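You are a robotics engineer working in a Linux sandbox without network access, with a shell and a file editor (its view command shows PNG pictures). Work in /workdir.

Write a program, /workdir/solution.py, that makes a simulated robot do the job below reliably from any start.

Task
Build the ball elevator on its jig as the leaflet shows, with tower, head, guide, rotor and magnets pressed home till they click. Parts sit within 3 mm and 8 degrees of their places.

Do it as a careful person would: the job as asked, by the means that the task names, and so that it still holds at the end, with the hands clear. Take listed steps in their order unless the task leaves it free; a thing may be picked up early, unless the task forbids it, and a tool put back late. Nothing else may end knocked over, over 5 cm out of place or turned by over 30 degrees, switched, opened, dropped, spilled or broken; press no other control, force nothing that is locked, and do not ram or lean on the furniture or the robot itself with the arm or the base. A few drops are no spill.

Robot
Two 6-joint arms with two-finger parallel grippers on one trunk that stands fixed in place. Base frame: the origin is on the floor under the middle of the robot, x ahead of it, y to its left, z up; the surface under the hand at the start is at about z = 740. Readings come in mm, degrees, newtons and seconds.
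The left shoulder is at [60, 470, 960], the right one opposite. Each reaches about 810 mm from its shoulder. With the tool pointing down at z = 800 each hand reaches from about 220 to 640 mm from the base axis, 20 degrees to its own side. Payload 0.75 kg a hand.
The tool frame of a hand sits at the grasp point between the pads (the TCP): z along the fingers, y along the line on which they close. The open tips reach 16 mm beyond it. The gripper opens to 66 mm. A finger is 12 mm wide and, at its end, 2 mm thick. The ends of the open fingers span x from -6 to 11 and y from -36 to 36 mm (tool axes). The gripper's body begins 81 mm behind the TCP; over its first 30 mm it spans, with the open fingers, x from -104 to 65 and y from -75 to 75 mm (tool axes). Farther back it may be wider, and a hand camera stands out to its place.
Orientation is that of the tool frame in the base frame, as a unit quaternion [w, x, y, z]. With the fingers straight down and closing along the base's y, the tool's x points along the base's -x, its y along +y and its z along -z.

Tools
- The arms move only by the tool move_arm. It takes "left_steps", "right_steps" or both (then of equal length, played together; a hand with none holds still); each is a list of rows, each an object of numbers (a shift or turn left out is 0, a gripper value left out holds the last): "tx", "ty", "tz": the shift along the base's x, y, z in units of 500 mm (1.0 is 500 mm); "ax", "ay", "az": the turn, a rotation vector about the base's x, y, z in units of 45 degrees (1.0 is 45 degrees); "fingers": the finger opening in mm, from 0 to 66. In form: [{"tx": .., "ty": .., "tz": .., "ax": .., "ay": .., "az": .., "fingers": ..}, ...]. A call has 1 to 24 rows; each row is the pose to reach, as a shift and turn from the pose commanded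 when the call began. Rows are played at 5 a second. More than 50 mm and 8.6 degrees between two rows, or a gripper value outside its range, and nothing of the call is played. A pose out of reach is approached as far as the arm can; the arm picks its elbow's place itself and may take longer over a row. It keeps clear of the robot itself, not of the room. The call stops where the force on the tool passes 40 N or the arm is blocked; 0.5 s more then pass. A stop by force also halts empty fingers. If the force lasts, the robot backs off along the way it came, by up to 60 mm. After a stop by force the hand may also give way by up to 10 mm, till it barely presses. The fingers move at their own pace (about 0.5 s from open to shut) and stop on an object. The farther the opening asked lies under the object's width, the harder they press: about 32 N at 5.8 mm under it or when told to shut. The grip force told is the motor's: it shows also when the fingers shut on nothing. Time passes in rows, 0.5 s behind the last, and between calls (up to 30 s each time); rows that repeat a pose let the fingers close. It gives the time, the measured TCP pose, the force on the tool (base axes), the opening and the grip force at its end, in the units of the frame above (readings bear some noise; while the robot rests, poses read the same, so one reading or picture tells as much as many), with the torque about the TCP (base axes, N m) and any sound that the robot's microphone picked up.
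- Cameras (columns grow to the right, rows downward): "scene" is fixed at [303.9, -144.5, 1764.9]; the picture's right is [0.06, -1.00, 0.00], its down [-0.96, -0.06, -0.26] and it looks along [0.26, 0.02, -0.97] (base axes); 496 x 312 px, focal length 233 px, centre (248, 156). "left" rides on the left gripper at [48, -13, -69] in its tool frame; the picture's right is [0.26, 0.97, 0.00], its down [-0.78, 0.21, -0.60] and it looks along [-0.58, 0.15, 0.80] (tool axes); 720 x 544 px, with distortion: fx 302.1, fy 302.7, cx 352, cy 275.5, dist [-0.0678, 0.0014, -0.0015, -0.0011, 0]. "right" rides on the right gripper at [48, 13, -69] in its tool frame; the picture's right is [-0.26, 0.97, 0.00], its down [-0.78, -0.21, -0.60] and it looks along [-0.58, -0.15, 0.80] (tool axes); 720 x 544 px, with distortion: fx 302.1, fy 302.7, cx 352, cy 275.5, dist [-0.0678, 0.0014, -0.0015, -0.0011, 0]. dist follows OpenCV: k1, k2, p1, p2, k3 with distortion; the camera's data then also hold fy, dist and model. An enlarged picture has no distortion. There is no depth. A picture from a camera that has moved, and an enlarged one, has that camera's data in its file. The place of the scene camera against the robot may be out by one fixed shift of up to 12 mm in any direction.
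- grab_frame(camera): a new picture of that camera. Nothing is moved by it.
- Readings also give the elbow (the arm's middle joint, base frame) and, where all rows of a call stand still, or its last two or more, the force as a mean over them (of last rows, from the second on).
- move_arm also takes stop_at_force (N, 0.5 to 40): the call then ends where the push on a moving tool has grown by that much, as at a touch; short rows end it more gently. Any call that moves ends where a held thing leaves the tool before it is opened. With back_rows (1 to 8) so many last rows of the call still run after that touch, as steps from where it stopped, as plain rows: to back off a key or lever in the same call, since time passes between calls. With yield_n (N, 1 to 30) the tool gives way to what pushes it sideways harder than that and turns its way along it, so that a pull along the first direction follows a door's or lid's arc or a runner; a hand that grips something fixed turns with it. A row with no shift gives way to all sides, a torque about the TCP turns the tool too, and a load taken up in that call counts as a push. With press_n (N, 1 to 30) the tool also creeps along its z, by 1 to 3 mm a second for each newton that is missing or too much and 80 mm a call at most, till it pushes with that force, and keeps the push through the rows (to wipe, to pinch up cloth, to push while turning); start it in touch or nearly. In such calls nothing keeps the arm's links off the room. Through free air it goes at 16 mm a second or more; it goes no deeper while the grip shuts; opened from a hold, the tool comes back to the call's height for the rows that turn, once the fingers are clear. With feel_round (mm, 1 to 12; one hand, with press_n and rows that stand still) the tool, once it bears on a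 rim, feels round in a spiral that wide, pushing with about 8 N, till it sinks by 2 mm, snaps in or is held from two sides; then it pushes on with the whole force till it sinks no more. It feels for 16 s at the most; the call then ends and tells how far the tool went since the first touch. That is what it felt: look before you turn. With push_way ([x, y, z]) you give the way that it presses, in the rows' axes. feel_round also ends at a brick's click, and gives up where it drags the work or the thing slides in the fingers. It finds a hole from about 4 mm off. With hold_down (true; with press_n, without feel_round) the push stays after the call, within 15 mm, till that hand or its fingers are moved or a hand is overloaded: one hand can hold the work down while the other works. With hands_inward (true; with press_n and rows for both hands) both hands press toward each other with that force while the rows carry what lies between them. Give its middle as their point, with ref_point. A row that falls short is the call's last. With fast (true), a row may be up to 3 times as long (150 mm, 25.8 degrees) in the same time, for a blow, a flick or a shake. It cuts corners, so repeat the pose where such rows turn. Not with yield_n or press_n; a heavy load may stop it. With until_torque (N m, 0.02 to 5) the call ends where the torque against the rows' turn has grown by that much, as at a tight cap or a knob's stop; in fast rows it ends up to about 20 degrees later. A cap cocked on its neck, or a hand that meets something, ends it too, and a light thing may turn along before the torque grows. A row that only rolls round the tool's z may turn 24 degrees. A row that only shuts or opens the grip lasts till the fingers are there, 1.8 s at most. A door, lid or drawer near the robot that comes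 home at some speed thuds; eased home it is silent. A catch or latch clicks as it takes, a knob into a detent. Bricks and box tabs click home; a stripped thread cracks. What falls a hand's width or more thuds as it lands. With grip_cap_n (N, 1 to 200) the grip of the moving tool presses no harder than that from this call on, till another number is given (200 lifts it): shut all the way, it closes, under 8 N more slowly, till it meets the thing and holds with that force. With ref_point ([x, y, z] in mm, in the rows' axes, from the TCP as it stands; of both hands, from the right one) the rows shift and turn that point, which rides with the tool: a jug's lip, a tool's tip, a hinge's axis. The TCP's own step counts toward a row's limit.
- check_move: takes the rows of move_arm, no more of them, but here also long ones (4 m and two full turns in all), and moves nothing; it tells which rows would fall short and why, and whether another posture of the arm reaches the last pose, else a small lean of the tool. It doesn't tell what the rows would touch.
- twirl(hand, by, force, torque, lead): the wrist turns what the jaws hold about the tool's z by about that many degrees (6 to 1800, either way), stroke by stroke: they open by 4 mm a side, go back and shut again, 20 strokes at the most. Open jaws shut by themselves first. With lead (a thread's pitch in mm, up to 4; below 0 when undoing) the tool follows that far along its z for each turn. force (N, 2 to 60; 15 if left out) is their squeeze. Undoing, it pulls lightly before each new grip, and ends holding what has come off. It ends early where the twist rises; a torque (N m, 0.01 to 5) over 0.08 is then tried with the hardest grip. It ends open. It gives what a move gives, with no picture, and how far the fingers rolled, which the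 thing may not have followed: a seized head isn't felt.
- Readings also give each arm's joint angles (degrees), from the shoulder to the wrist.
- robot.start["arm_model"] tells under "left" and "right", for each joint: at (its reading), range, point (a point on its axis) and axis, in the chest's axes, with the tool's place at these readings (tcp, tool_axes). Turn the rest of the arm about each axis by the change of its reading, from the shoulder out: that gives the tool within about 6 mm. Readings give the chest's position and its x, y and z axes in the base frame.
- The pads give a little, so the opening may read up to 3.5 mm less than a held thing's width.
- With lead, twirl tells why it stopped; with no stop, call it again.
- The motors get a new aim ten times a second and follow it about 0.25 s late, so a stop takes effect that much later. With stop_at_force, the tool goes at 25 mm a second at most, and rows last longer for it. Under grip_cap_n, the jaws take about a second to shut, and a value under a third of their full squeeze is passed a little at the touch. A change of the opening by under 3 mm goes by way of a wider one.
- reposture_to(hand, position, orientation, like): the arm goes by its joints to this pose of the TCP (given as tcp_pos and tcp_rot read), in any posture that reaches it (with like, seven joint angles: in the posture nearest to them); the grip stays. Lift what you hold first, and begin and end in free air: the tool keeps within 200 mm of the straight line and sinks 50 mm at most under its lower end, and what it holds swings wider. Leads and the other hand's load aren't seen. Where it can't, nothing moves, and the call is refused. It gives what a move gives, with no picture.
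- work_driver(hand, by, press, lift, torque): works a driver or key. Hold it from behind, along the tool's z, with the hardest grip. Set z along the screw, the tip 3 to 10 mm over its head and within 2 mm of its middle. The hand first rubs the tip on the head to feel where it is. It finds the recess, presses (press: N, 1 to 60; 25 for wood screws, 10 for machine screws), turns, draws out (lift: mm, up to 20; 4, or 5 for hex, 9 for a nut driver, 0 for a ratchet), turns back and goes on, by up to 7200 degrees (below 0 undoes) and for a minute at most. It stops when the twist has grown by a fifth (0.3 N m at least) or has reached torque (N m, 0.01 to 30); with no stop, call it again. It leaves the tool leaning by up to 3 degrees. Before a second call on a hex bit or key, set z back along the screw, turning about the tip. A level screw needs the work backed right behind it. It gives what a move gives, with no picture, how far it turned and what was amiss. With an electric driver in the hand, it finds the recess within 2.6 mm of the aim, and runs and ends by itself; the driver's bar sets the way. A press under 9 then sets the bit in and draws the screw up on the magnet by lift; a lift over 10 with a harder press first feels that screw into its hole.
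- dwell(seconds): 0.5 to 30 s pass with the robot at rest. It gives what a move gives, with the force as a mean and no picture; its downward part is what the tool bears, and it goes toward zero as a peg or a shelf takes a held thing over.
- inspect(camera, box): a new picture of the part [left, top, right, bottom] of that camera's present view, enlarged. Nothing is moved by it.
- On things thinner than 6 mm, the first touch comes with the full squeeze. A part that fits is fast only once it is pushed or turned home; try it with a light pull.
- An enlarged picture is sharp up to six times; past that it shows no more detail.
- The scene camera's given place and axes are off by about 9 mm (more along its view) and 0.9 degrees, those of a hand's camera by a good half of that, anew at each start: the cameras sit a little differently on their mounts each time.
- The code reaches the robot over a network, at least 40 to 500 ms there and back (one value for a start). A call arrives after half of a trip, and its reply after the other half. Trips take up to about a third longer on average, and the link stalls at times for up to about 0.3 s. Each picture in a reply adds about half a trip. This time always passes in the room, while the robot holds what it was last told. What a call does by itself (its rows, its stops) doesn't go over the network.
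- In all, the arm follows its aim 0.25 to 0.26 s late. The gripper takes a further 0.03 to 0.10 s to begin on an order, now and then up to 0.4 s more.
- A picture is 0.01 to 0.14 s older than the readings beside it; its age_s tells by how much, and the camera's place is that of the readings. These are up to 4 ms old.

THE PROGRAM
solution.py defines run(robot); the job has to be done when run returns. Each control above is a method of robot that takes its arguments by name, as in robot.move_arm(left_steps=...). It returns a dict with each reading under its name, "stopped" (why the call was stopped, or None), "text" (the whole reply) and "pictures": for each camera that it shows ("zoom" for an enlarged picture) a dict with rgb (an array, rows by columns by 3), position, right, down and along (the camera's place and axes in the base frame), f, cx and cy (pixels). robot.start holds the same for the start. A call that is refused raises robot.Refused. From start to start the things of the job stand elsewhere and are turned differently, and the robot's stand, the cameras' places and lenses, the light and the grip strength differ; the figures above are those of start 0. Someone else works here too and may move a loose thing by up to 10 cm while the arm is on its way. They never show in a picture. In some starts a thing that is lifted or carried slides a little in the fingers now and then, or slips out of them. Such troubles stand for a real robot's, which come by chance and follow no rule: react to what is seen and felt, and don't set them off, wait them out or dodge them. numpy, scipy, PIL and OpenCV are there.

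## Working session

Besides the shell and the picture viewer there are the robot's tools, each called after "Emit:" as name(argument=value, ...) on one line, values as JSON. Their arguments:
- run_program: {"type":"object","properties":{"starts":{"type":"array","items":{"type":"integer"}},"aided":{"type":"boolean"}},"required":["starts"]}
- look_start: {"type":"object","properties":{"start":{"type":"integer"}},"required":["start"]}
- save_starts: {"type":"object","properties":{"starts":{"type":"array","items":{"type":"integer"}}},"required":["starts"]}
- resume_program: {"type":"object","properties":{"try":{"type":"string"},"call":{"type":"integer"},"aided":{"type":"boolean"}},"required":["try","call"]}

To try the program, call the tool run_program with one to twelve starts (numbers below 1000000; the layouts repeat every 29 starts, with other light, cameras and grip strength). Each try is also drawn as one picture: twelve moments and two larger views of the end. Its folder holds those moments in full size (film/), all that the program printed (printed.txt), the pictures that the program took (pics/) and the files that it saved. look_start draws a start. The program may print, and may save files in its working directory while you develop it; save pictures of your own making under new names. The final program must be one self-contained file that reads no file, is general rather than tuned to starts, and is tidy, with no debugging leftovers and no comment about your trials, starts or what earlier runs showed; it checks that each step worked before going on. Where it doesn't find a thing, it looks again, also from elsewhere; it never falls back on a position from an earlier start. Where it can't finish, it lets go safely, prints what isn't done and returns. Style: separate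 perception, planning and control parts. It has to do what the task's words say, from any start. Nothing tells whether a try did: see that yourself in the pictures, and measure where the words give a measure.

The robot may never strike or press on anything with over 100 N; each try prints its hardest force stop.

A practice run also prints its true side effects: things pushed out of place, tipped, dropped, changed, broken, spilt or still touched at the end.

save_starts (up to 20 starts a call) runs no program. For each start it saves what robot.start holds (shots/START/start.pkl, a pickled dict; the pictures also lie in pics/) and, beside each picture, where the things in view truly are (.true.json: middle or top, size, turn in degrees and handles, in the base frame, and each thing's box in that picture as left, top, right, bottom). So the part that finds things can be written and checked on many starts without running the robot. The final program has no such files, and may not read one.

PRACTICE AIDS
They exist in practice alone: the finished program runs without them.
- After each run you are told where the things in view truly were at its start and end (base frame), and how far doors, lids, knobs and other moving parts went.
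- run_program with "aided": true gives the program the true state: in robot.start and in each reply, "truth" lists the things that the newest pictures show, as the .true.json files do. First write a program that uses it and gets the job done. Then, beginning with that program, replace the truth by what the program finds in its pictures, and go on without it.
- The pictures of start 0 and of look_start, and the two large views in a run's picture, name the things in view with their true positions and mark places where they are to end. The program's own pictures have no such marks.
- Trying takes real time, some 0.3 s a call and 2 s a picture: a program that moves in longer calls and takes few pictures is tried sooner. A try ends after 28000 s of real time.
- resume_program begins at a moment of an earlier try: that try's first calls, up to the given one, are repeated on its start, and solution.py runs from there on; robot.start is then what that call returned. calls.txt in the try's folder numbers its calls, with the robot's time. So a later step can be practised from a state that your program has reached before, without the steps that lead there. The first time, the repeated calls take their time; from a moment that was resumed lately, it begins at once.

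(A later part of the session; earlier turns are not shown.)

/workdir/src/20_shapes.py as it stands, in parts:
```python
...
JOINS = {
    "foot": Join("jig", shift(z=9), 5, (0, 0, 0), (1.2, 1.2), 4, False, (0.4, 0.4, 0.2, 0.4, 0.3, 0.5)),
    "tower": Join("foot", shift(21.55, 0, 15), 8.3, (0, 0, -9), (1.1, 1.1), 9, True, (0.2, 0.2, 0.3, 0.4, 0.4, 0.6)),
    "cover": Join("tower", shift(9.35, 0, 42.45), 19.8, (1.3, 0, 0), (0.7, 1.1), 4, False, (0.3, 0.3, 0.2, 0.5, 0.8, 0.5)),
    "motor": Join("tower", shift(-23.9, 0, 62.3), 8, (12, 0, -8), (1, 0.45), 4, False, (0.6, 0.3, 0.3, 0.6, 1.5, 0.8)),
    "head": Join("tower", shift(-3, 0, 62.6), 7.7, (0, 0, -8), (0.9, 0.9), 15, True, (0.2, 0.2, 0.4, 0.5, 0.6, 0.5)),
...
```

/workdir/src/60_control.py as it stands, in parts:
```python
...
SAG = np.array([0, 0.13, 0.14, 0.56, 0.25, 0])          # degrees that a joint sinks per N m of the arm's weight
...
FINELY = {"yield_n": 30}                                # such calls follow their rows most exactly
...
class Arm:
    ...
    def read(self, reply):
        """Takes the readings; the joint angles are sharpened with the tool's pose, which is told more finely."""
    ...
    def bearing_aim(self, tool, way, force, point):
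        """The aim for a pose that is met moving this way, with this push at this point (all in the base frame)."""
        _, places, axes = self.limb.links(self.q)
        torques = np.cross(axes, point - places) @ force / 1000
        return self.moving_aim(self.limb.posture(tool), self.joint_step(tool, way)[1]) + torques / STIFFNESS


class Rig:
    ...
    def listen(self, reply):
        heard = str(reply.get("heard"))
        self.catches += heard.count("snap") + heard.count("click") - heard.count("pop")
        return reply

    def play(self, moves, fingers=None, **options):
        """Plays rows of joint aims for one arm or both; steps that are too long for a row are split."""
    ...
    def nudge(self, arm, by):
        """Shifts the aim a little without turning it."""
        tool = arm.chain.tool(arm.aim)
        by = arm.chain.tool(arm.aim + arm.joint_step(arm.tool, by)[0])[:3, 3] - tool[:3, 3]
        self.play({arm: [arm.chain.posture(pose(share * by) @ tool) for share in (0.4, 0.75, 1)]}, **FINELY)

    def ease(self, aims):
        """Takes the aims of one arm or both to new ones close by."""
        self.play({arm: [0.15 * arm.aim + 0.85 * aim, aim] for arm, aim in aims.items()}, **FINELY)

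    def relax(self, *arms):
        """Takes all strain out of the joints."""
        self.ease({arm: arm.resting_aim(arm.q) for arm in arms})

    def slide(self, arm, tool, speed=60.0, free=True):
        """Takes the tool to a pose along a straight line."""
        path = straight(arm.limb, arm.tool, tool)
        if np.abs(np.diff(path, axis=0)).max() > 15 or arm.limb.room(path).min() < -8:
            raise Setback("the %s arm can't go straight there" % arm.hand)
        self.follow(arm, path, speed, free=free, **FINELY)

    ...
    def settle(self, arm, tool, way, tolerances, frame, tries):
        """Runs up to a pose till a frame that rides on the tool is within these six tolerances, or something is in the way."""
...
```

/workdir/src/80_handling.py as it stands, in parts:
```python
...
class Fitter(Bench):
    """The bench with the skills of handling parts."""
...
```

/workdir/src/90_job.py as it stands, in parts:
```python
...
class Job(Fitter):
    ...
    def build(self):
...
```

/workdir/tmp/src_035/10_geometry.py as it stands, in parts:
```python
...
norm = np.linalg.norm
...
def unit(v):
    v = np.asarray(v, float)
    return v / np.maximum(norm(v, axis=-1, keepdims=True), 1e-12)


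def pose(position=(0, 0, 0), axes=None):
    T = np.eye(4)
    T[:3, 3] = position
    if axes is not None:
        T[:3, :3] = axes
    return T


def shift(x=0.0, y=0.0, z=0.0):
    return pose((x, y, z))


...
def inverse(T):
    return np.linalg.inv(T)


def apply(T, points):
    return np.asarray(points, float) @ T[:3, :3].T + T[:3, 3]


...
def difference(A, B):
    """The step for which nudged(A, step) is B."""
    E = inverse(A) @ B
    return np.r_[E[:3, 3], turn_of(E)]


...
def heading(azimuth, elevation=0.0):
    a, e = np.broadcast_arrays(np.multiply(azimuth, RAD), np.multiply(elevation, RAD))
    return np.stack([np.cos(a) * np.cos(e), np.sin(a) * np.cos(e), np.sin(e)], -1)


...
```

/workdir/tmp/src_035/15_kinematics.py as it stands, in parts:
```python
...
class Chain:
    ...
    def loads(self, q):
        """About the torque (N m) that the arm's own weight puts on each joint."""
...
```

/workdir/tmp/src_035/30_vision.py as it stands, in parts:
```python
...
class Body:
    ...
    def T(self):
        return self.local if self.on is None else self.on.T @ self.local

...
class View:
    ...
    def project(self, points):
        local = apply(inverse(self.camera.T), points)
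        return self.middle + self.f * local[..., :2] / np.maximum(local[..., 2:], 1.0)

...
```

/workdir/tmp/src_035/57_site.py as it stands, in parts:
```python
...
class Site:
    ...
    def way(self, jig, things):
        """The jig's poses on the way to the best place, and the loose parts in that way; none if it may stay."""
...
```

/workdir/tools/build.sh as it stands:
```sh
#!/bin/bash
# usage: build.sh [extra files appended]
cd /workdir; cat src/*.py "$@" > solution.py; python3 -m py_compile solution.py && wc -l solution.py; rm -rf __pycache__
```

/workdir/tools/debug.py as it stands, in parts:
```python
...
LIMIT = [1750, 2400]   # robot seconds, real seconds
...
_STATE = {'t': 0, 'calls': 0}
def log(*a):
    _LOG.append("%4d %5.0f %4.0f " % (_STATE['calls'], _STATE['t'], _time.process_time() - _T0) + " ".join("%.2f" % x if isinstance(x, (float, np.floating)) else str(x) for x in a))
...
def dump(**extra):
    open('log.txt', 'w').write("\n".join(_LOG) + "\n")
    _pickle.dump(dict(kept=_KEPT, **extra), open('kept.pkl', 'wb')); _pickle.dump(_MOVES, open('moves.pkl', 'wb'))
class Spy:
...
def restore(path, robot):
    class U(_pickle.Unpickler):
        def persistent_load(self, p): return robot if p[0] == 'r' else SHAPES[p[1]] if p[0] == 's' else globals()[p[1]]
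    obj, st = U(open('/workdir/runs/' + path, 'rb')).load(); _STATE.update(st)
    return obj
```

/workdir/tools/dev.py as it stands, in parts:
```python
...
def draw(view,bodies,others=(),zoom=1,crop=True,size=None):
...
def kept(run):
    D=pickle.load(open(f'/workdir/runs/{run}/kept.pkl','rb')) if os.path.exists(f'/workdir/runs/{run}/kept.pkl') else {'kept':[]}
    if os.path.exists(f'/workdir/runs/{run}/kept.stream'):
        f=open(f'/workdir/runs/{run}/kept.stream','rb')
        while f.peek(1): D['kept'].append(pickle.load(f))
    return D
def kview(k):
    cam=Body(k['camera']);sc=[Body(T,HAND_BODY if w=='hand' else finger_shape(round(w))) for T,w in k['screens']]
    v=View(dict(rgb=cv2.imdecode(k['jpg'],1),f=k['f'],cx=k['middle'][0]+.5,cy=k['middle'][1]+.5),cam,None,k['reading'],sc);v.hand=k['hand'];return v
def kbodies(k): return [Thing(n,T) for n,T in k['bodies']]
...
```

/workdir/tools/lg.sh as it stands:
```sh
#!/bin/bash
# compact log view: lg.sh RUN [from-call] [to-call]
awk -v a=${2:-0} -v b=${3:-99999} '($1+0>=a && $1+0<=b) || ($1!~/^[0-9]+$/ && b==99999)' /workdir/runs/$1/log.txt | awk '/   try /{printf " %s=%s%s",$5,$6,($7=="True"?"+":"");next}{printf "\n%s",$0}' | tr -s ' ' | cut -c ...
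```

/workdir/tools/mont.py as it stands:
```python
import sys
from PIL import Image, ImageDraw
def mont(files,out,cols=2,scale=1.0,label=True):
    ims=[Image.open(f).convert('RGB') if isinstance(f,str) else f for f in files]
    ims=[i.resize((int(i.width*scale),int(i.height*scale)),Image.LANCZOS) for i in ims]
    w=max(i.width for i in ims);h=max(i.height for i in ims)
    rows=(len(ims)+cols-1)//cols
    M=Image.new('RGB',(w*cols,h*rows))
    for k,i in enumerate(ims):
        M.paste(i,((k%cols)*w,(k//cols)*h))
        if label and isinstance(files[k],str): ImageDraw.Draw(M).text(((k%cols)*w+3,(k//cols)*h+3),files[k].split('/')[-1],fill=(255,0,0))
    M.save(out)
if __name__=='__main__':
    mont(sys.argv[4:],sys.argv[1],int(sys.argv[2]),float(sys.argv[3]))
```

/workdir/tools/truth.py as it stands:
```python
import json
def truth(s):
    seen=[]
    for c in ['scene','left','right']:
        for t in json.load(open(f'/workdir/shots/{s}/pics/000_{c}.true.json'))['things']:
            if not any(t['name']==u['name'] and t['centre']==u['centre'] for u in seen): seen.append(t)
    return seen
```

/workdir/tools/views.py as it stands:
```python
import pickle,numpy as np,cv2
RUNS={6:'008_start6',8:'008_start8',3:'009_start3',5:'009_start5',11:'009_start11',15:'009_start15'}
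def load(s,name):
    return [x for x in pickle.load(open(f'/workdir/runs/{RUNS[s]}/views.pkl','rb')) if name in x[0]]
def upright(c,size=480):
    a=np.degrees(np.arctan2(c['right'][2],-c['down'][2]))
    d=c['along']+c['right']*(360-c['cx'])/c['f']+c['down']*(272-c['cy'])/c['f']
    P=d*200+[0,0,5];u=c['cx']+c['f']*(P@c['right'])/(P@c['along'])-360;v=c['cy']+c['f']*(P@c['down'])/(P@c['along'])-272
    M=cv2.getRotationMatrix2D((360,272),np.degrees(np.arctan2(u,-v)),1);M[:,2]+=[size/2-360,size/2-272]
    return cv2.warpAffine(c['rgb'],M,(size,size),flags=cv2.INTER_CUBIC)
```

View /workdir/tmp/a.png

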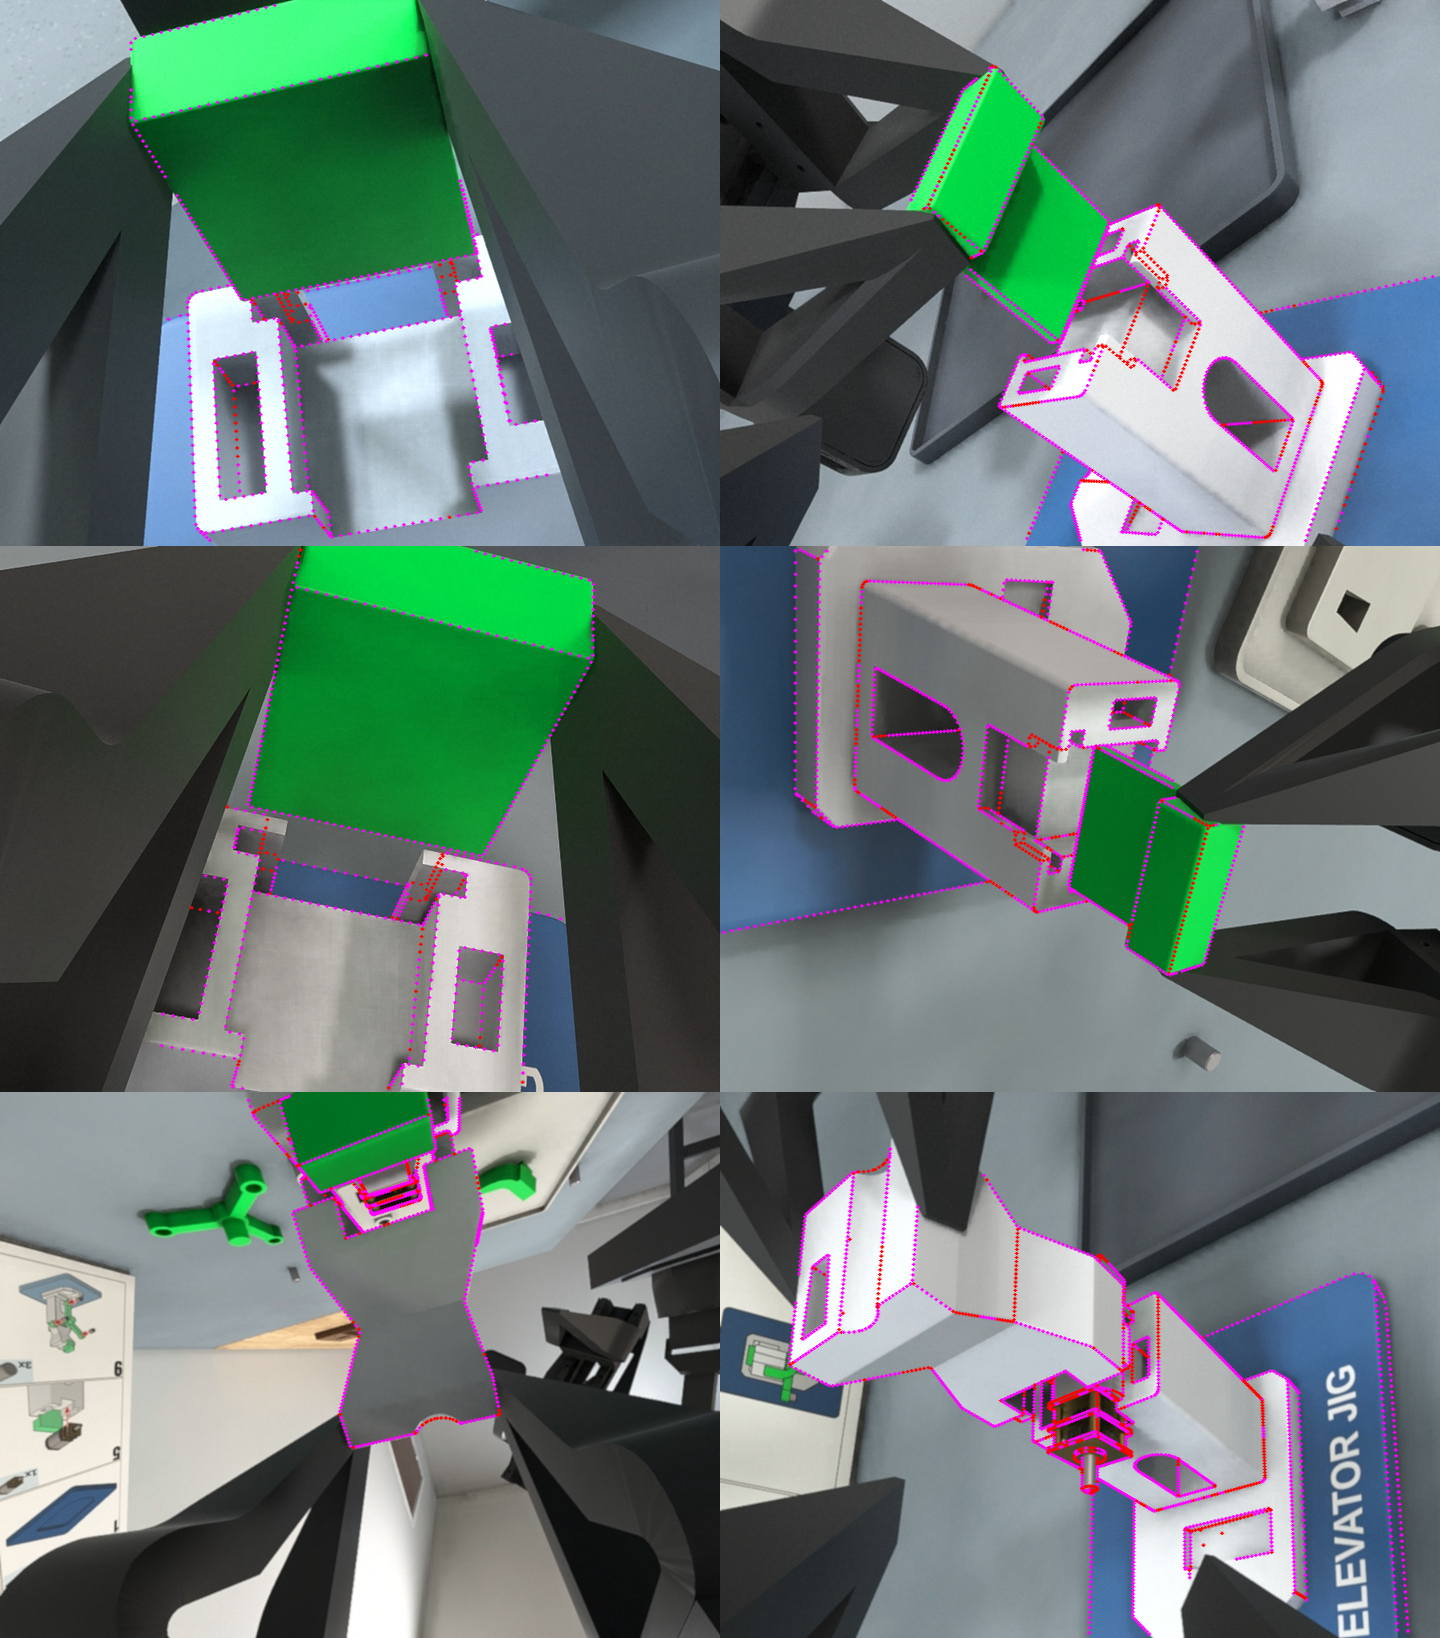

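```bash
cd /workdir
cat > exp/g1.py <<'E'
class Trial(BaseException): pass
def trial_enter(self, arm, mouth, nose, way, leeway):
    rig = self.rig; kind = arm.held.kind; F = 1.5 if kind == 'head' else 1.0
    def land(tag):
        l = difference(mouth @ nose, arm.tool @ nose)
        log("   try " + tag, str(l[[0, 1, 2, 4]].round(1).tolist()).replace(" ", "").replace("0.", ".")[1:-1] + "|%.0f" % (arm.force @ -way))
        return l[2]
    offs = [(0, 0), (.7, 0), (-.7, 0), (0, .7), (0, -.7)]
    plan = [(m, o) for o in offs for m in ('force', 'scrub', 'circle')] + [('feel', o) for o in offs[1:4]]
    for m, o in plan:
        target = mouth @ nose @ shift(*o) @ inverse(nose)
        log("TRIAL", m, o)
        try:
            rig.settle(arm, pose(-2.5 * way) @ target, way, np.r_[0.7, 0.7, 2, 1.5, 1.5, 1.5], nose, 4)
            rig.nudge(arm, ((target - arm.tool) @ nose)[:3, 3] + way)
            z = land('e'); point = (arm.tool @ nose)[:3, 3]; R = (mouth @ nose)[:3, :3]
            if m == 'force':
                for f in (2, 4, 6):
                    if z > -1.8: rig.ease({arm: arm.bearing_aim(pose(2 * way) @ target, way, f * F * way, point)}); z = land('f')
            if m in ('scrub', 'circle'):
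                for r, f in ((0.5, 3), (1.0, 4)):
                    ds = heading(np.array([0, 180, 90, 270]) if m == 'scrub' else np.arange(0, 360, 45)) @ R.T
                    rows = [arm.bearing_aim(pose(2 * way + r * d) @ target, unit(d + 0.5 * way), f * F * way, point) for d in ds]
                    rows = list(np.repeat(rows, 2 if m == 'scrub' else 1, 0)) + [arm.bearing_aim(pose(2 * way) @ target, way, f * F * way, point)]
                    if z > -1.8: rig.play({arm: rows}, **FINELY); z = land('s')
            if m == 'feel':
                r = rig.listen(rig.robot.move_arm(**{arm.hand + '_steps': [{'tx': 0}] * 2}, press_n=3 * F, feel_round=2, push_way=way.tolist()))
                arm.read(r); arm.aim = arm.reading - 0.8 * SAG * arm.limb.loads(arm.reading); arm.doubt[:, 0, 0] += 1
                z = land('r'); log(' | '.join(l for l in r['text'].split('\n') if not l.startswith(('left_', 'right_', 'chest'))))
            log("RESULT", m, o, z < -1.8, rig.catches)
            if m == 'feel' and kind == 'head' and z < -4: break
            if m != 'feel': rig.relax(arm)
            rig.slide(arm, pose(way * (z - 7)) @ arm.tool, free=False)
            if m == 'feel': rig.slide(arm, pose(-way * 15) @ mouth); rig.slide(arm, pose(-way * 6) @ mouth)
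        except Setback as e: log("SETBACK", e)
    raise Trial
def run(robot):
    robot = Spy(robot)
    job = restore('042_start0/state_350.pkl' if robot.start['t'] < 700 else '042_start16/state_425.pkl', robot)
    LIMIT[:] = [_STATE['t'] + 420, 700]
    Fitter.enter = trial_enter
    try: job.build()
    except Trial: pass
    except BaseException: log(_tb.format_exc()[-900:])
    finally: dump()
E
tools/build.sh tools/debug.py exp/g1.py
```

```text
3066 solution.py
```

Emit:
resume_program(try="042_start0", call=350)

```text
start 0: the program ran to its end; ended at 874 s after 142 calls; force stops 0; side effects: tall cover is still touched; picture: runs/043_start0/film.png
truly, at the start (base frame, mm): elevator jig middle [367.0, -129.0, 747.0], turned -178.0 degrees; elevator foot middle [606.0, -90.0, 747.0], turned 22.0 degrees; motor cover middle [577.0, -295.0, 745.0], turned 143.0 degrees; gear motor middle [487.0, -337.0, 752.0], turned -30.0 degrees; elevator tower middle [284.0, -400.0, 776.0], turned 149.0 degrees; chute head middle [281.0, -320.0, 772.0], turned -33.0 degrees; curved ball guide middle [601.0, -178.0, 753.0], turned -7.0 degrees; three-armed rotor middle [413.0, 140.0, 755.0], turned 66.0 degrees; rod magnet middle [582.0, 15.0, 747.0], turned 10.0 degrees; rod magnet middle [660.0, 130.0, 747.0], turned 33.0 degrees; elevator parts tray middle [435.0, -340.0, 749.0], turned -90.0 degrees; rotor parts tray middle [433.0, 97.0, 746.0], turned -81.0 degrees
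truly, at the end (base frame, mm): elevator jig middle [359.0, -123.0, 747.0], turned 153.0 degrees; elevator foot middle [359.0, -120.0, 784.0], turned 154.0 degrees; motor cover middle [328.0, -108.0, 858.0], turned 154.0 degrees; gear motor middle [487.0, -337.0, 752.0], turned -30.0 degrees; elevator tower middle [340.0, -113.0, 819.0], turned 154.0 degrees; chute head middle [281.0, -320.0, 772.0], turned -33.0 degrees; curved ball guide middle [601.0, -178.0, 753.0], turned -7.0 degrees; three-armed rotor middle [413.0, 140.0, 755.0], turned 66.0 degrees; rod magnet middle [582.0, 15.0, 747.0], turned 10.0 degrees; rod magnet middle [660.0, 130.0, 747.0], turned 33.0 degrees; rotor parts tray middle [433.0, 97.0, 746.0], turned -81.0 degrees; elevator parts tray middle [435.0, -340.0, 749.0], turned -90.0 degrees
```

Emit:
resume_program(try="042_start16", call=425)

```text
start 16: the program ran to its end; ended at 1070 s after 144 calls; force stops 0; side effects: tall head is still touched; picture: runs/044_start16/film.png
truly, at the start (base frame, mm): elevator jig middle [475.0, -5.0, 747.0], turned -90.0 degrees; elevator foot middle [621.0, -74.0, 747.0], turned 179.0 degrees; motor cover middle [389.0, -16.0, 745.0], turned -9.0 degrees; gear motor middle [487.0, -237.0, 752.0], turned -30.0 degrees; elevator tower middle [351.0, -404.0, 776.0], turned -88.0 degrees; chute head middle [405.0, -212.0, 776.0], turned -125.0 degrees; curved ball guide middle [393.0, 217.0, 753.0], turned 136.0 degrees; three-armed rotor middle [619.0, 142.0, 751.0], turned 158.0 degrees; rod magnet middle [316.0, 270.0, 747.0], turned -12.0 degrees; rod magnet middle [637.0, 296.0, 747.0], turned -39.0 degrees; rod magnet middle [491.0, 370.0, 747.0], turned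 87.0 degrees; elevator parts tray middle [435.0, -240.0, 749.0], turned -90.0 degrees; rotor parts tray middle [435.0, 230.0, 746.0], turned -90.0 degrees
truly, at the end (base frame, mm): elevator jig middle [475.0, -5.0, 747.0], turned -90.0 degrees; elevator foot middle [469.0, -4.0, 789.0], turned -91.0 degrees; motor cover middle [468.0, -35.0, 858.0], turned -90.0 degrees; gear motor middle [469.0, -7.0, 859.0], turned 95.0 degrees; elevator tower middle [468.0, -23.0, 824.0], turned -91.0 degrees; chute head middle [470.0, -12.0, 885.0], turned -89.0 degrees; curved ball guide middle [393.0, 217.0, 753.0], turned 136.0 degrees; three-armed rotor middle [619.0, 142.0, 751.0], turned 158.0 degrees; rod magnet middle [316.0, 270.0, 747.0], turned -12.0 degrees; rod magnet middle [637.0, 296.0, 747.0], turned -39.0 degrees; rod magnet middle [491.0, 370.0, 747.0], turned 87.0 degrees; rotor parts tray middle [435.0, 230.0, 746.0], turned -90.0 degrees; elevator parts tray middle [435.0, -240.0, 749.0], turned -90.0 degrees; ball elevator leaflet middle [818.0, -33.0, 873.0], turned -95.0 degrees
```

```bash
cd /workdir; ls runs | tail -2; for r in $(ls runs | tail -2); do W=700 tools/lg.sh $r | grep -v "route\|SAVED\|glance\|RESULT" | sed 's/ t=[^ ]*/ t/g' | cut -c1-260; done
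```

```text
043_start0
044_start16

 350 616 0 PICK cover right [ 0.94 0. -0.34] [ 0. -1. 0.] 25.90
 360 631 1 gripped cover 25.00 25.90 [ 0.35 0.32 -0.72 0.04 0.08 0.23] q=36/95
 362 633 1 hold cover 25.00 [-0.5 0.2 -0.6 0.2 0.7 0.5] q=94/93
 366 638 1 line up 0.85 [-1.5 -0.1 -0.3] q=93/94
 372 643 2 line up 0.83 [-1. 0.6 0.1] [ 0.2 0.1 -0.1 -0.1 0.2 -0.4] co2=89 co0=98 co1=99
 372 643 2 TRIAL force (0, 0) t t e=-.4,-.7,1.3,.2|2 f=-.2,-.4,.4,.2|6 f=-.1,-.5,.3,.1|8 f=-.1,-.7,.2,-.0|12
 380 654 2 TRIAL scrub (0, 0) t t e=-.2,-.1,.3,-.1|3 s=-.3,-.4,.1,.1|8 s=-.3,-.6,.1,-.1|9
 387 666 2 TRIAL circle (0, 0) t t e=-.1,-.5,.3,.2|3 s=-.3,-.8,.3,-.1|8 s=-.5,-1.4,.1,-.1|10
 394 679 2 TRIAL force (0.7, 0) t e=.7,-.8,.5,-.0|2 f=.6,.6,-4.5,.1|2
 399 685 2 TRIAL scrub (0.7, 0) t t e=.5,-.3,.4,.1|2 s=.8,.4,-6.1,.0|2
 405 695 2 TRIAL circle (0.7, 0) t e=1.1,.6,-.8,-.1|2 s=.6,.3,-6.6,.0|2
 410 703 2 TRIAL force (-0.7, 0) t t e=-.7,-.3,.3,.0|4 f=-.7,-.6,.4,.0|6 f=-.8,-.7,.2,-.1|8 f=-.8,-.9,.2,-.1|10
 418 713 2 TRIAL scrub (-0.7, 0) t t e=-1.0,-.7,.9,.2|3 s=-.7,-.3,.3,-.1|8 s=-.7,-.2,.3,-.1|9
 425 725 2 TRIAL circle (-0.7, 0) t e=-1.0,.1,.4,-.0|2 s=-1.1,-.3,.1,-.0|8 s=-1.0,-.5,.1,-.1|9
 431 736 3 TRIAL force (0, 0.7) t e=.3,.8,.7,.0|2 f=.2,.7,.1,.0|7 f=.0,.7,.1,.0|8 f=.2,.5,-.0,-.1|12
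 438 744 3 TRIAL scrub (0, 0.7) t e=-.0,.9,1.0,-.0|3 s=-.3,.7,.2,-.0|8 s=-.2,.6,.2,-.3|9
 444 754 3 TRIAL circle (0, 0.7) t t e=.1,.6,.1,.1|2 s=-.0,.2,-.0,-.2|8 s=-.0,.1,-.1,-.2|9
 451 766 3 TRIAL force (0, -0.7) t e=-.2,-.6,.5,-.2|2 f=-.2,-.6,.2,-.2|6 f=-.2,-.8,.2,-.2|10 f=-.3,-.9,.1,-.2|11
 458 775 3 TRIAL scrub (0, -0.7) t e=.0,.0,.4,-.2|3 s=-.1,-.4,.3,-.1|9 s=-.2,-1.7,.4,-.0|11
 464 785 3 TRIAL circle (0, -0.7) t e=.3,-1.2,1.5,-.1|1 s=.7,-.7,-.4,-.1|5 s=-.4,.0,-6.3,.4|2
 470 796 3 TRIAL feel (0.7, 0) t t e=1.0,-.3,.4,-.2|2 r=1.7,-.9,-19.9,-1.0|6
 474 819 3 t: 819.4 | right joints allow a turn about the tool's z of: [130.0, -220.0] | the right tool went since the first touch: [0.5, 0.7, -0.3]
 477 824 3 TRIAL feel (-0.7, 0) t t e=-.3,.9,.4,-.1|2
 481 839 3 >> right joints allow a turn about the tool's z of: [130.0, -220.0]
 481 839 3 >> the right tool went since the first touch: [-0.9, -3.7, -14.1]
 481 839 3 >> stopped in row 2 (right hand): it sank and bears again, or is held from two sides; the commanded pose is now the measured one r=-1.1,3.6,-13.8,-.4|5
 481 839 3 t: 838.9 | right joints allow a turn about the tool's z of: [130.0, -220.0] | the right tool went since the first touch: [-0.9, -3.7, -14.1] | stopped in row 2 (right hand): it sank and bears again, or is held from two sides; the commanded pose is n
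 484 843 3 TRIAL feel (0, 0.7) t t e=.7,.8,.8,-.2|2 r=1.4,.1,-19.9,-1.2|5
 488 868 3 t: 867.7 | right joints allow a turn about the tool's z of: [130.0, -220.0] | the right tool went since the first touch: [0.1, 0.2, -0.5]


 425 785 0 PICK head right [-0.94 0. -0.34] [ 0. -1. 0.] 40.15
 435 801 1 gripped head 39.20 40.15 [-0.7 -0.37 -1.35 0.19 -0.2 -0.1 ] q=36/91
 437 803 1 hold head 39.20 [ 0.4 0.2 -0. 0.1 -0.1 0.2] q=75/83
 439 808 1 hold head 39.20 [ 0. -0.1 0.5 -0. 0.1 -0.1]
 441 808 2 line up 0.74 [-0. -1.6 1.7] q=88/87
 447 815 3 line up 0.83 [-0.4 -0.5 0.8] [-0.2 0. -0.1 0. 0. -0.1] he2=82 he0=85 he1=86
 447 815 3 TRIAL force (0, 0) t t e=-1.0,.4,1.1,.1|4 f=.0,-.3,-1.0,.2|6 f=.4,-.1,-1.8,.1|8
 454 828 3 TRIAL scrub (0, 0) t t t t e=-.7,.1,2.9,.3|3 s=.4,-.4,-1.2,-.1|6 s=.9,-.4,-1.7,.0|9
 463 845 3 TRIAL circle (0, 0) t t e=.2,-.7,-1.8,-.3|0
 468 853 3 TRIAL force (0.7, 0) t e=-.7,.1,2.0,.3|4 f=-.9,-.2,1.9,.4|7 f=-.9,-.2,1.9,.4|9 f=-.8,-.3,1.4,.4|13
 475 863 3 TRIAL scrub (0.7, 0) t e=-.3,.1,1.4,.2|2 s=-1.0,-.2,1.0,.5|8 s=-.2,-.2,1.2,.4|9
 481 874 3 TRIAL circle (0.7, 0) t e=.2,-.0,1.3,.2|3 s=.6,-.1,1.2,.1|6 s=1.0,-.2,1.1,.2|9
 487 886 3 TRIAL force (-0.7, 0) t e=-1.4,-.5,.5,.1|1 f=.3,-.3,-2.9,-.1|4
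 492 893 3 TRIAL scrub (-0.7, 0) t e=-1.3,-.2,.9,-.0|1 s=-1.8,-.4,.6,.2|7 s=-1.7,-.4,.6,.3|8
 498 904 3 TRIAL circle (-0.7, 0) t e=-.9,.2,1.3,.2|2 s=-1.4,-.5,.7,.3|7 s=-1.0,-.6,.8,.3|10
 504 916 3 TRIAL force (0, 0.7) t t t e=-.7,.4,1.2,.1|2 f=-1.2,.3,.9,.3|6 f=-1.4,.1,.5,.5|10 f=-1.2,-.1,.3,.5|12
 513 929 3 TRIAL scrub (0, 0.7) t e=-.5,.5,.8,.1|1 s=-.5,.3,.7,.5|8 s=-.6,.3,.6,.3|9
 519 941 3 TRIAL circle (0, 0.7) t e=.0,.5,.8,-.0|1 s=.1,.6,.6,.2|7 s=.2,-.0,.5,.2|8
 525 952 3 TRIAL force (0, -0.7) t t t t e=-.5,-.9,.9,.0|1 f=-.0,-.6,.6,.3|6 f=.1,-.6,.5,.4|10 f=.3,-.3,.2,.4|12
 535 968 3 TRIAL scrub (0, -0.7) t e=-.4,-1.0,.8,.0|1 s=-.1,-.9,.5,.1|7 s=-.5,-.8,.1,.2|9
 541 979 3 TRIAL circle (0, -0.7) t e=-.4,-.5,.4,-.3|1 s=.3,-.7,.2,.3|7 s=.5,-.4,.1,.4|8
 547 990 3 TRIAL feel (0.7, 0) t e=.9,-.0,.3,.1|1
 550 1005 3 >> right joints allow a turn about the tool's z of: [290.0, -50.0]
 550 1005 3 >> the right tool went since the first touch: [1.6, -0.2, -2.3] >>=SNAP
 550 1005 3 >> stopped in row 2 (right hand): it sank and bears again, or is held from two sides; the commanded pose is now the measured one r=-.2,.9,-2.2,1.1|5
 550 1005 3 t: 1004.6 | right joints allow a turn about the tool's z of: [290.0, -50.0] | the right tool went since the first touch: [1.6, -0.2, -2.3] | heard: snap | stopped in row 2 (right hand): it sank and bears again, or is held from two sides; the comman
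 553 1010 3 TRIAL feel (-0.7, 0) t t e=-.6,-.2,.5,-.2|1 r=-3.1,.5,-3.0,1.1|6
 557 1033 4 t: 1032.8 | right joints allow a turn about the tool's z of: [290.0, -50.0] | the right tool went since the first touch: [0.3, 0.9, -0.8]
 560 1038 4 TRIAL feel (0, 0.7) t t t e=.5,.1,-1.9,-.3|1 r=-.0,-.6,-3.6,.9|6
 565 1063 4 t: 1062.9 | right joints allow a turn about the tool's z of: [290.0, -50.0] | the right tool went since the first touch: [-0.1, -0.6, -0.7]
```

```bash
cd /workdir; export OMP_NUM_THREADS=1; cat > tmp/v.py <<'E'
exec(open('/workdir/tools/dev.py').read())
ims=[]
for run,c in (('042_start0',410),('042_start5',358)):
    ks=[k for k in kept(run)['kept'] if k['call']==c and k['tag']=='line']
    for k in ks[1:]:
        v=kview(k);B=kbodies(k);cov=B[-1];tow=B[2]
        print(run,k['hand'],'eye in cover frame',apply(inverse(cov.T),v.eye),'cover vs seat',difference(tow.T@JOINS['cover'].seat,cov.T))
        for y in (-12,12):
            p=v.project(apply(cov.T,np.array([[1.3,y,-2.]])))[0];r=9*v.f/norm(cov.T[:3,3]-v.eye)
            im=draw(v,[cov,tow],B,zoom=4,crop=False)
            ims.append(im.crop(tuple(int(4*a) for a in (p[0]-r,p[1]-r,p[0]+r,p[1]+r))).resize((400,400),Image.LANCZOS))
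mont(ims,'/workdir/tmp/a.png',4)
E
timeout 200 python3 tmp/v.py
```

```text
042_start0 right eye in cover frame [-60.92 -14.61 105.19] cover vs seat [20.22 -0.96 41.06  0.37  0.04 -0.18]
042_start0 left eye in cover frame [114.97 -73.49  64.72] cover vs seat [20.22 -0.96 41.06  0.37  0.04 -0.18]
042_start5 left eye in cover frame [-66.25  12.09 100.85] cover vs seat [22.12 -0.27 41.06  0.01 -0.5   0.1 ]
042_start5 right eye in cover frame [138.66 -65.94 128.11] cover vs seat [22.12 -0.27 41.06  0.01 -0.5   0.1 ]
```

View /workdir/tmp/a.png

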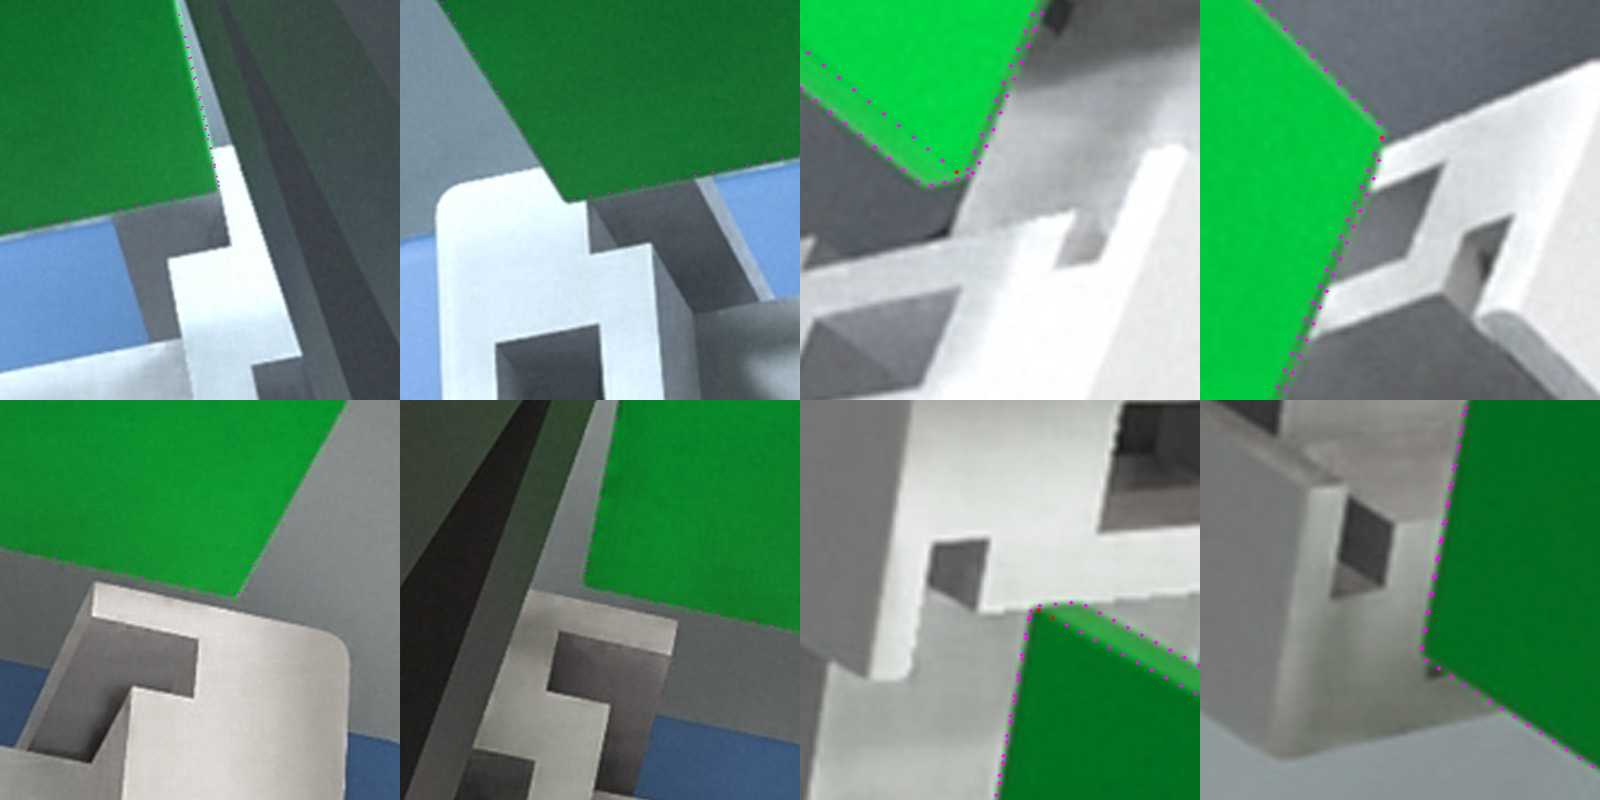

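```bash
cd /workdir; f() { W=600 tools/lg.sh 042_start$1 $2 $3 | grep -v "route\|SAVED\|glance\|gripped" | sed 's/ t=[^ ]*/ t/g' | cut -c1-330; }; f 12 1019 1070; f 5 1055 1093;  f 5 1140 1172; f 3 955 992; W=900 tools/lg.sh 042_start1 165 370 | grep "gripped\|SLIDE\|jig at" | cut -c1-330
```

```text
 q=36/89
1019 1664 155 hold magnet 8.40 [-0.6 -0.2 -0.2 0.2 0. 0.1] q=84/83
1024 1673 155 line up 0.86 [-0.2 0.8 1. ] q=84/86
1031 1685 156 line up 0.81 [0.3 1.5 1.1] [ 0. 0.1 -1.1 -0.1 0.3 0. ] ma2=84 ma0=69 ma1=91
1031 1685 156 STEADY tower 1.35 [-0.87 0. -0.5 ] [ 0. 0. 36.]
1037 1700 157 line up 0.88 [-0.2 0.4 0.5] t
1041 1705 158 line up 0.88 [-0.3 0.5 0.2] t
1049 1713 158 line up 0.85 [0.7 1.4 1.2] t t e=.4,-.4,-.2 e=-.1,.2,-1.7 q=90/86
1056 1720 159 line up 0.85 [0.8 1.2 1.2] 0N=1.8/1.2/-0.0 0N=0.2/0.2/-0.1 0N=-0.5/0.5/0.1 0N=-1.5/1.2/0.0 0N=-1.8/1.2/0.0 2N=-3.4/0.7/-0.1 q=36/69
1064 1729 160 hold magnet 8.40 [ 0.7 -0.3 -1.5 -0.1 0.9 0. ]
1066 1729 160 line up 0.87 [0.4 0.3 0.8] 
1066 1729 160 FED magnet [-0.3 -0.3 2. 1.3 -6.6 -1.5] 3 >>=POP 0N=6.2/22.7/-0.1 q=62/90
1069 1733 160 hold magnet 8.40 [-0.9 0.5 1.4 -2.3 -4. -0.5]


1055 1585 124 line up 0.92 [0.1 0.6 0.2] t t
1060 1592 124 line up 0.87 [ 0.7 0.9 -0.3] t
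1068 1599 125 line up 0.91 [-0.4 0.2 0.2] t e=.0,-.7,-.3 e=.1,-.6,-1.6 q=77/74
1074 1604 125 line up 0.91 [-0.1 0.5 0.3] 0N=2.9/2.8/0.1 0N=2.2/3.5/0.2 0N=1.4/3.5/0.2 >>=SNAP 0N=0.5/3.3/0.3 0N=0.2/3.0/0.5 2N=-0.6/2.3/0.9 q=36/72
1082 1612 125 hold magnet 8.70 [ 0.3 -0.1 -1. 0.2 1.9 -0. ]
1084 1612 126 line up 0.88 [-0.1 0.6 0.1] 
1084 1612 126 FED magnet [-0.6 0.3 -0.2 1.5 0.2 4.1] 6
1093 1631 127 audit 6 mot -1 z-0.3 1.0/2 rot 95 z1.3 1.4/1 tow 86 z0.3 0.3/1 gui 93 z-0.1 0.3/1 mag 81 z0.1 0.2/1 mag 77 z-4.7 5.5/9 hea 90 z0.7 0.8/1 cov 92 z0.2 0.6/1 foo 83 z-0.5 0.5/1
1093 1631 130 PRESS magnet [inf inf]


1140 1718 146 line up 0.89 [0.1 0.6 0. ] t
1148 1726 147 line up 0.91 [-0.1 -0.2 0.1] t t t e=-.2,-.1,.1 e=.2,.6,-1.3 e=.5,.7,-2.1 q=37/85
1155 1736 147 hold magnet 8.70 [ 0.6 -0.1 -0.6 -0.2 -0.6 -0. ]
1157 1736 147 line up 0.91 [-0.5 0.3 -0.2] 
1157 1736 147 FED magnet [-0.7 -0.4 5.8 2.3 -2.2 -0. ] 6 q=90/90
1161 1738 148 line up 0.89 [-0.3 -0.3 -0.4] t t e=.0,-.7,.4 e=-.3,-.6,-1.7 q=83/87
1168 1746 148 line up 0.90 [-0.4 0.1 -0.6] 0N=3.7/0.9/-0.1 2N=1.2/1.4/-0.6 1N=-0.2/0.6/-0.6 1N=-0.3/0.5/-0.2
1172 1751 148 self.let_go(arm)

 q=92/94
 957 1638 104 line up 0.85 [0.4 0.8 0.1] t t t e=-1.0,-.7,-.6 e=-.7,-.2,-1.9 q=97/96
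 965 1649 105 line up 0.85 [ 0.7 2. -0.2] 0N=7.5/7.7/0.1 q=36/96
 968 1653 105 hold rotor 14.60 [ 0.4 0.3 -0.9 -0.6 -14.3 3.1]
 970 1653 106 line up 0.86 [0.2 0.9 0.1] 
 970 1653 106 FED rotor [ -1. 2.2 9. -12.6 -7.7 -2.4] 3 q=95/95
 974 1657 106 line up 0.88 [0.4 0.4 0.2] t t t e=-.1,.0,-.2 e=-.1,-.4,-1.4 e=-.4,-.3,-2.9 q=96/90
 983 1669 107 line up 0.85 [0.6 0.4 0. ] 0N=3.6/0.5/0.0 0N=3.2/0.5/0.0 >>=SNAP 2N=1.5/0.6/-0.1 2N=1.6/0.9/0.0 4N=1.7/0.8/0.1 q=60/90
 990 1679 107 hold rotor 14.60 [-0.2 -0.1 0.2 -0.4 -1.5 0.4]
 992 1679 108 line up 0.86 [0.8 0.1 0.2] 
 992 1679 108 FED rotor [-0.2 -0.9 0.4 -1.1 -0.8 -0.6] 4

 165 340 55 SLIDE JIG left [460. -35.] -91.00 21
 182 370 56 gripped jig 25.40 25.50 [ 1.01 0.07 -1. -0.28 0.31 -0.05] h=5/1/26/17N
 198 403 57 jig at [550.76 -24.92] -21.21
 198 403 61 SLIDE JIG left [464.54 -34.5 ] -81.23 20
 218 439 61 gripped jig 25.40 25.50 [ 0.3 0.06 -0.57 -0.27 0.25 0.05] h=5/1/25/20N h=10/1/25/18N h=14/1/25/16N
 236 473 62 jig at [540.2 -22.86] -18.25
 236 473 65 SLIDE JIG left [464.01 -34.39] -78.26 20
 252 511 66 jig at [447.98 -16.64] -20.88
 252 511 70 SLIDE JIG right [460. -35.] -90.88 21
 269 536 70 gripped jig 25.40 25.50 [ 1.01 -1.7 -0.23 0.27 0.26 -0.15] h=2/0/25/17N h=4/1/25/20N h=5/1/25/10N h=5/1/26/17N h=5/1/26/18N h=2/1/28/16N
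 290 573 73 jig at [447.5 -22.78] -25.54
 290 573 77 SLIDE JIG right [460. -35.] -95.54 21
 308 600 78 gripped jig 25.40 25.50 [ 0.53 0.57 -1.8 -0.16 0.22 0.14] h=2/0/25/11N h=3/1/25/15N h=4/2/25/6N h=3/2/26/16N h=1/1/27/16N h=2/1/28/7N h=5/1/30/10N h=5/0/32/14N jig=0.98/1.00 jig=0.80/1.00 jig=0.99/0.96 jig=0.86/1.00 jig=0.98/1.00
 329 634 79 jig at [447.63 -22.99] -38.80
 329 634 84 SLIDE JIG right [460. -35.] -88.80 21
 347 662 84 gripped jig 25.40 25.50 [ 0.04 -0.35 -2.24 0.26 0.16 0.28] h=1/0/25/14N h=3/0/25/13N h=4/1/25/14N h=4/1/26/11N h=3/1/26/16N h=1/1/27/14N h=4/1/29/18N h=5/0/31/12N h=4/0/32/14N h=2/0/34/15N jig=0.98/0.99 jig=0.99/0.99 jig=0.87/1.00 jig=0.96/1.00 jig=1.00/1.00
 370 698 85 jig at [455.5 -16.21] -64.58
```

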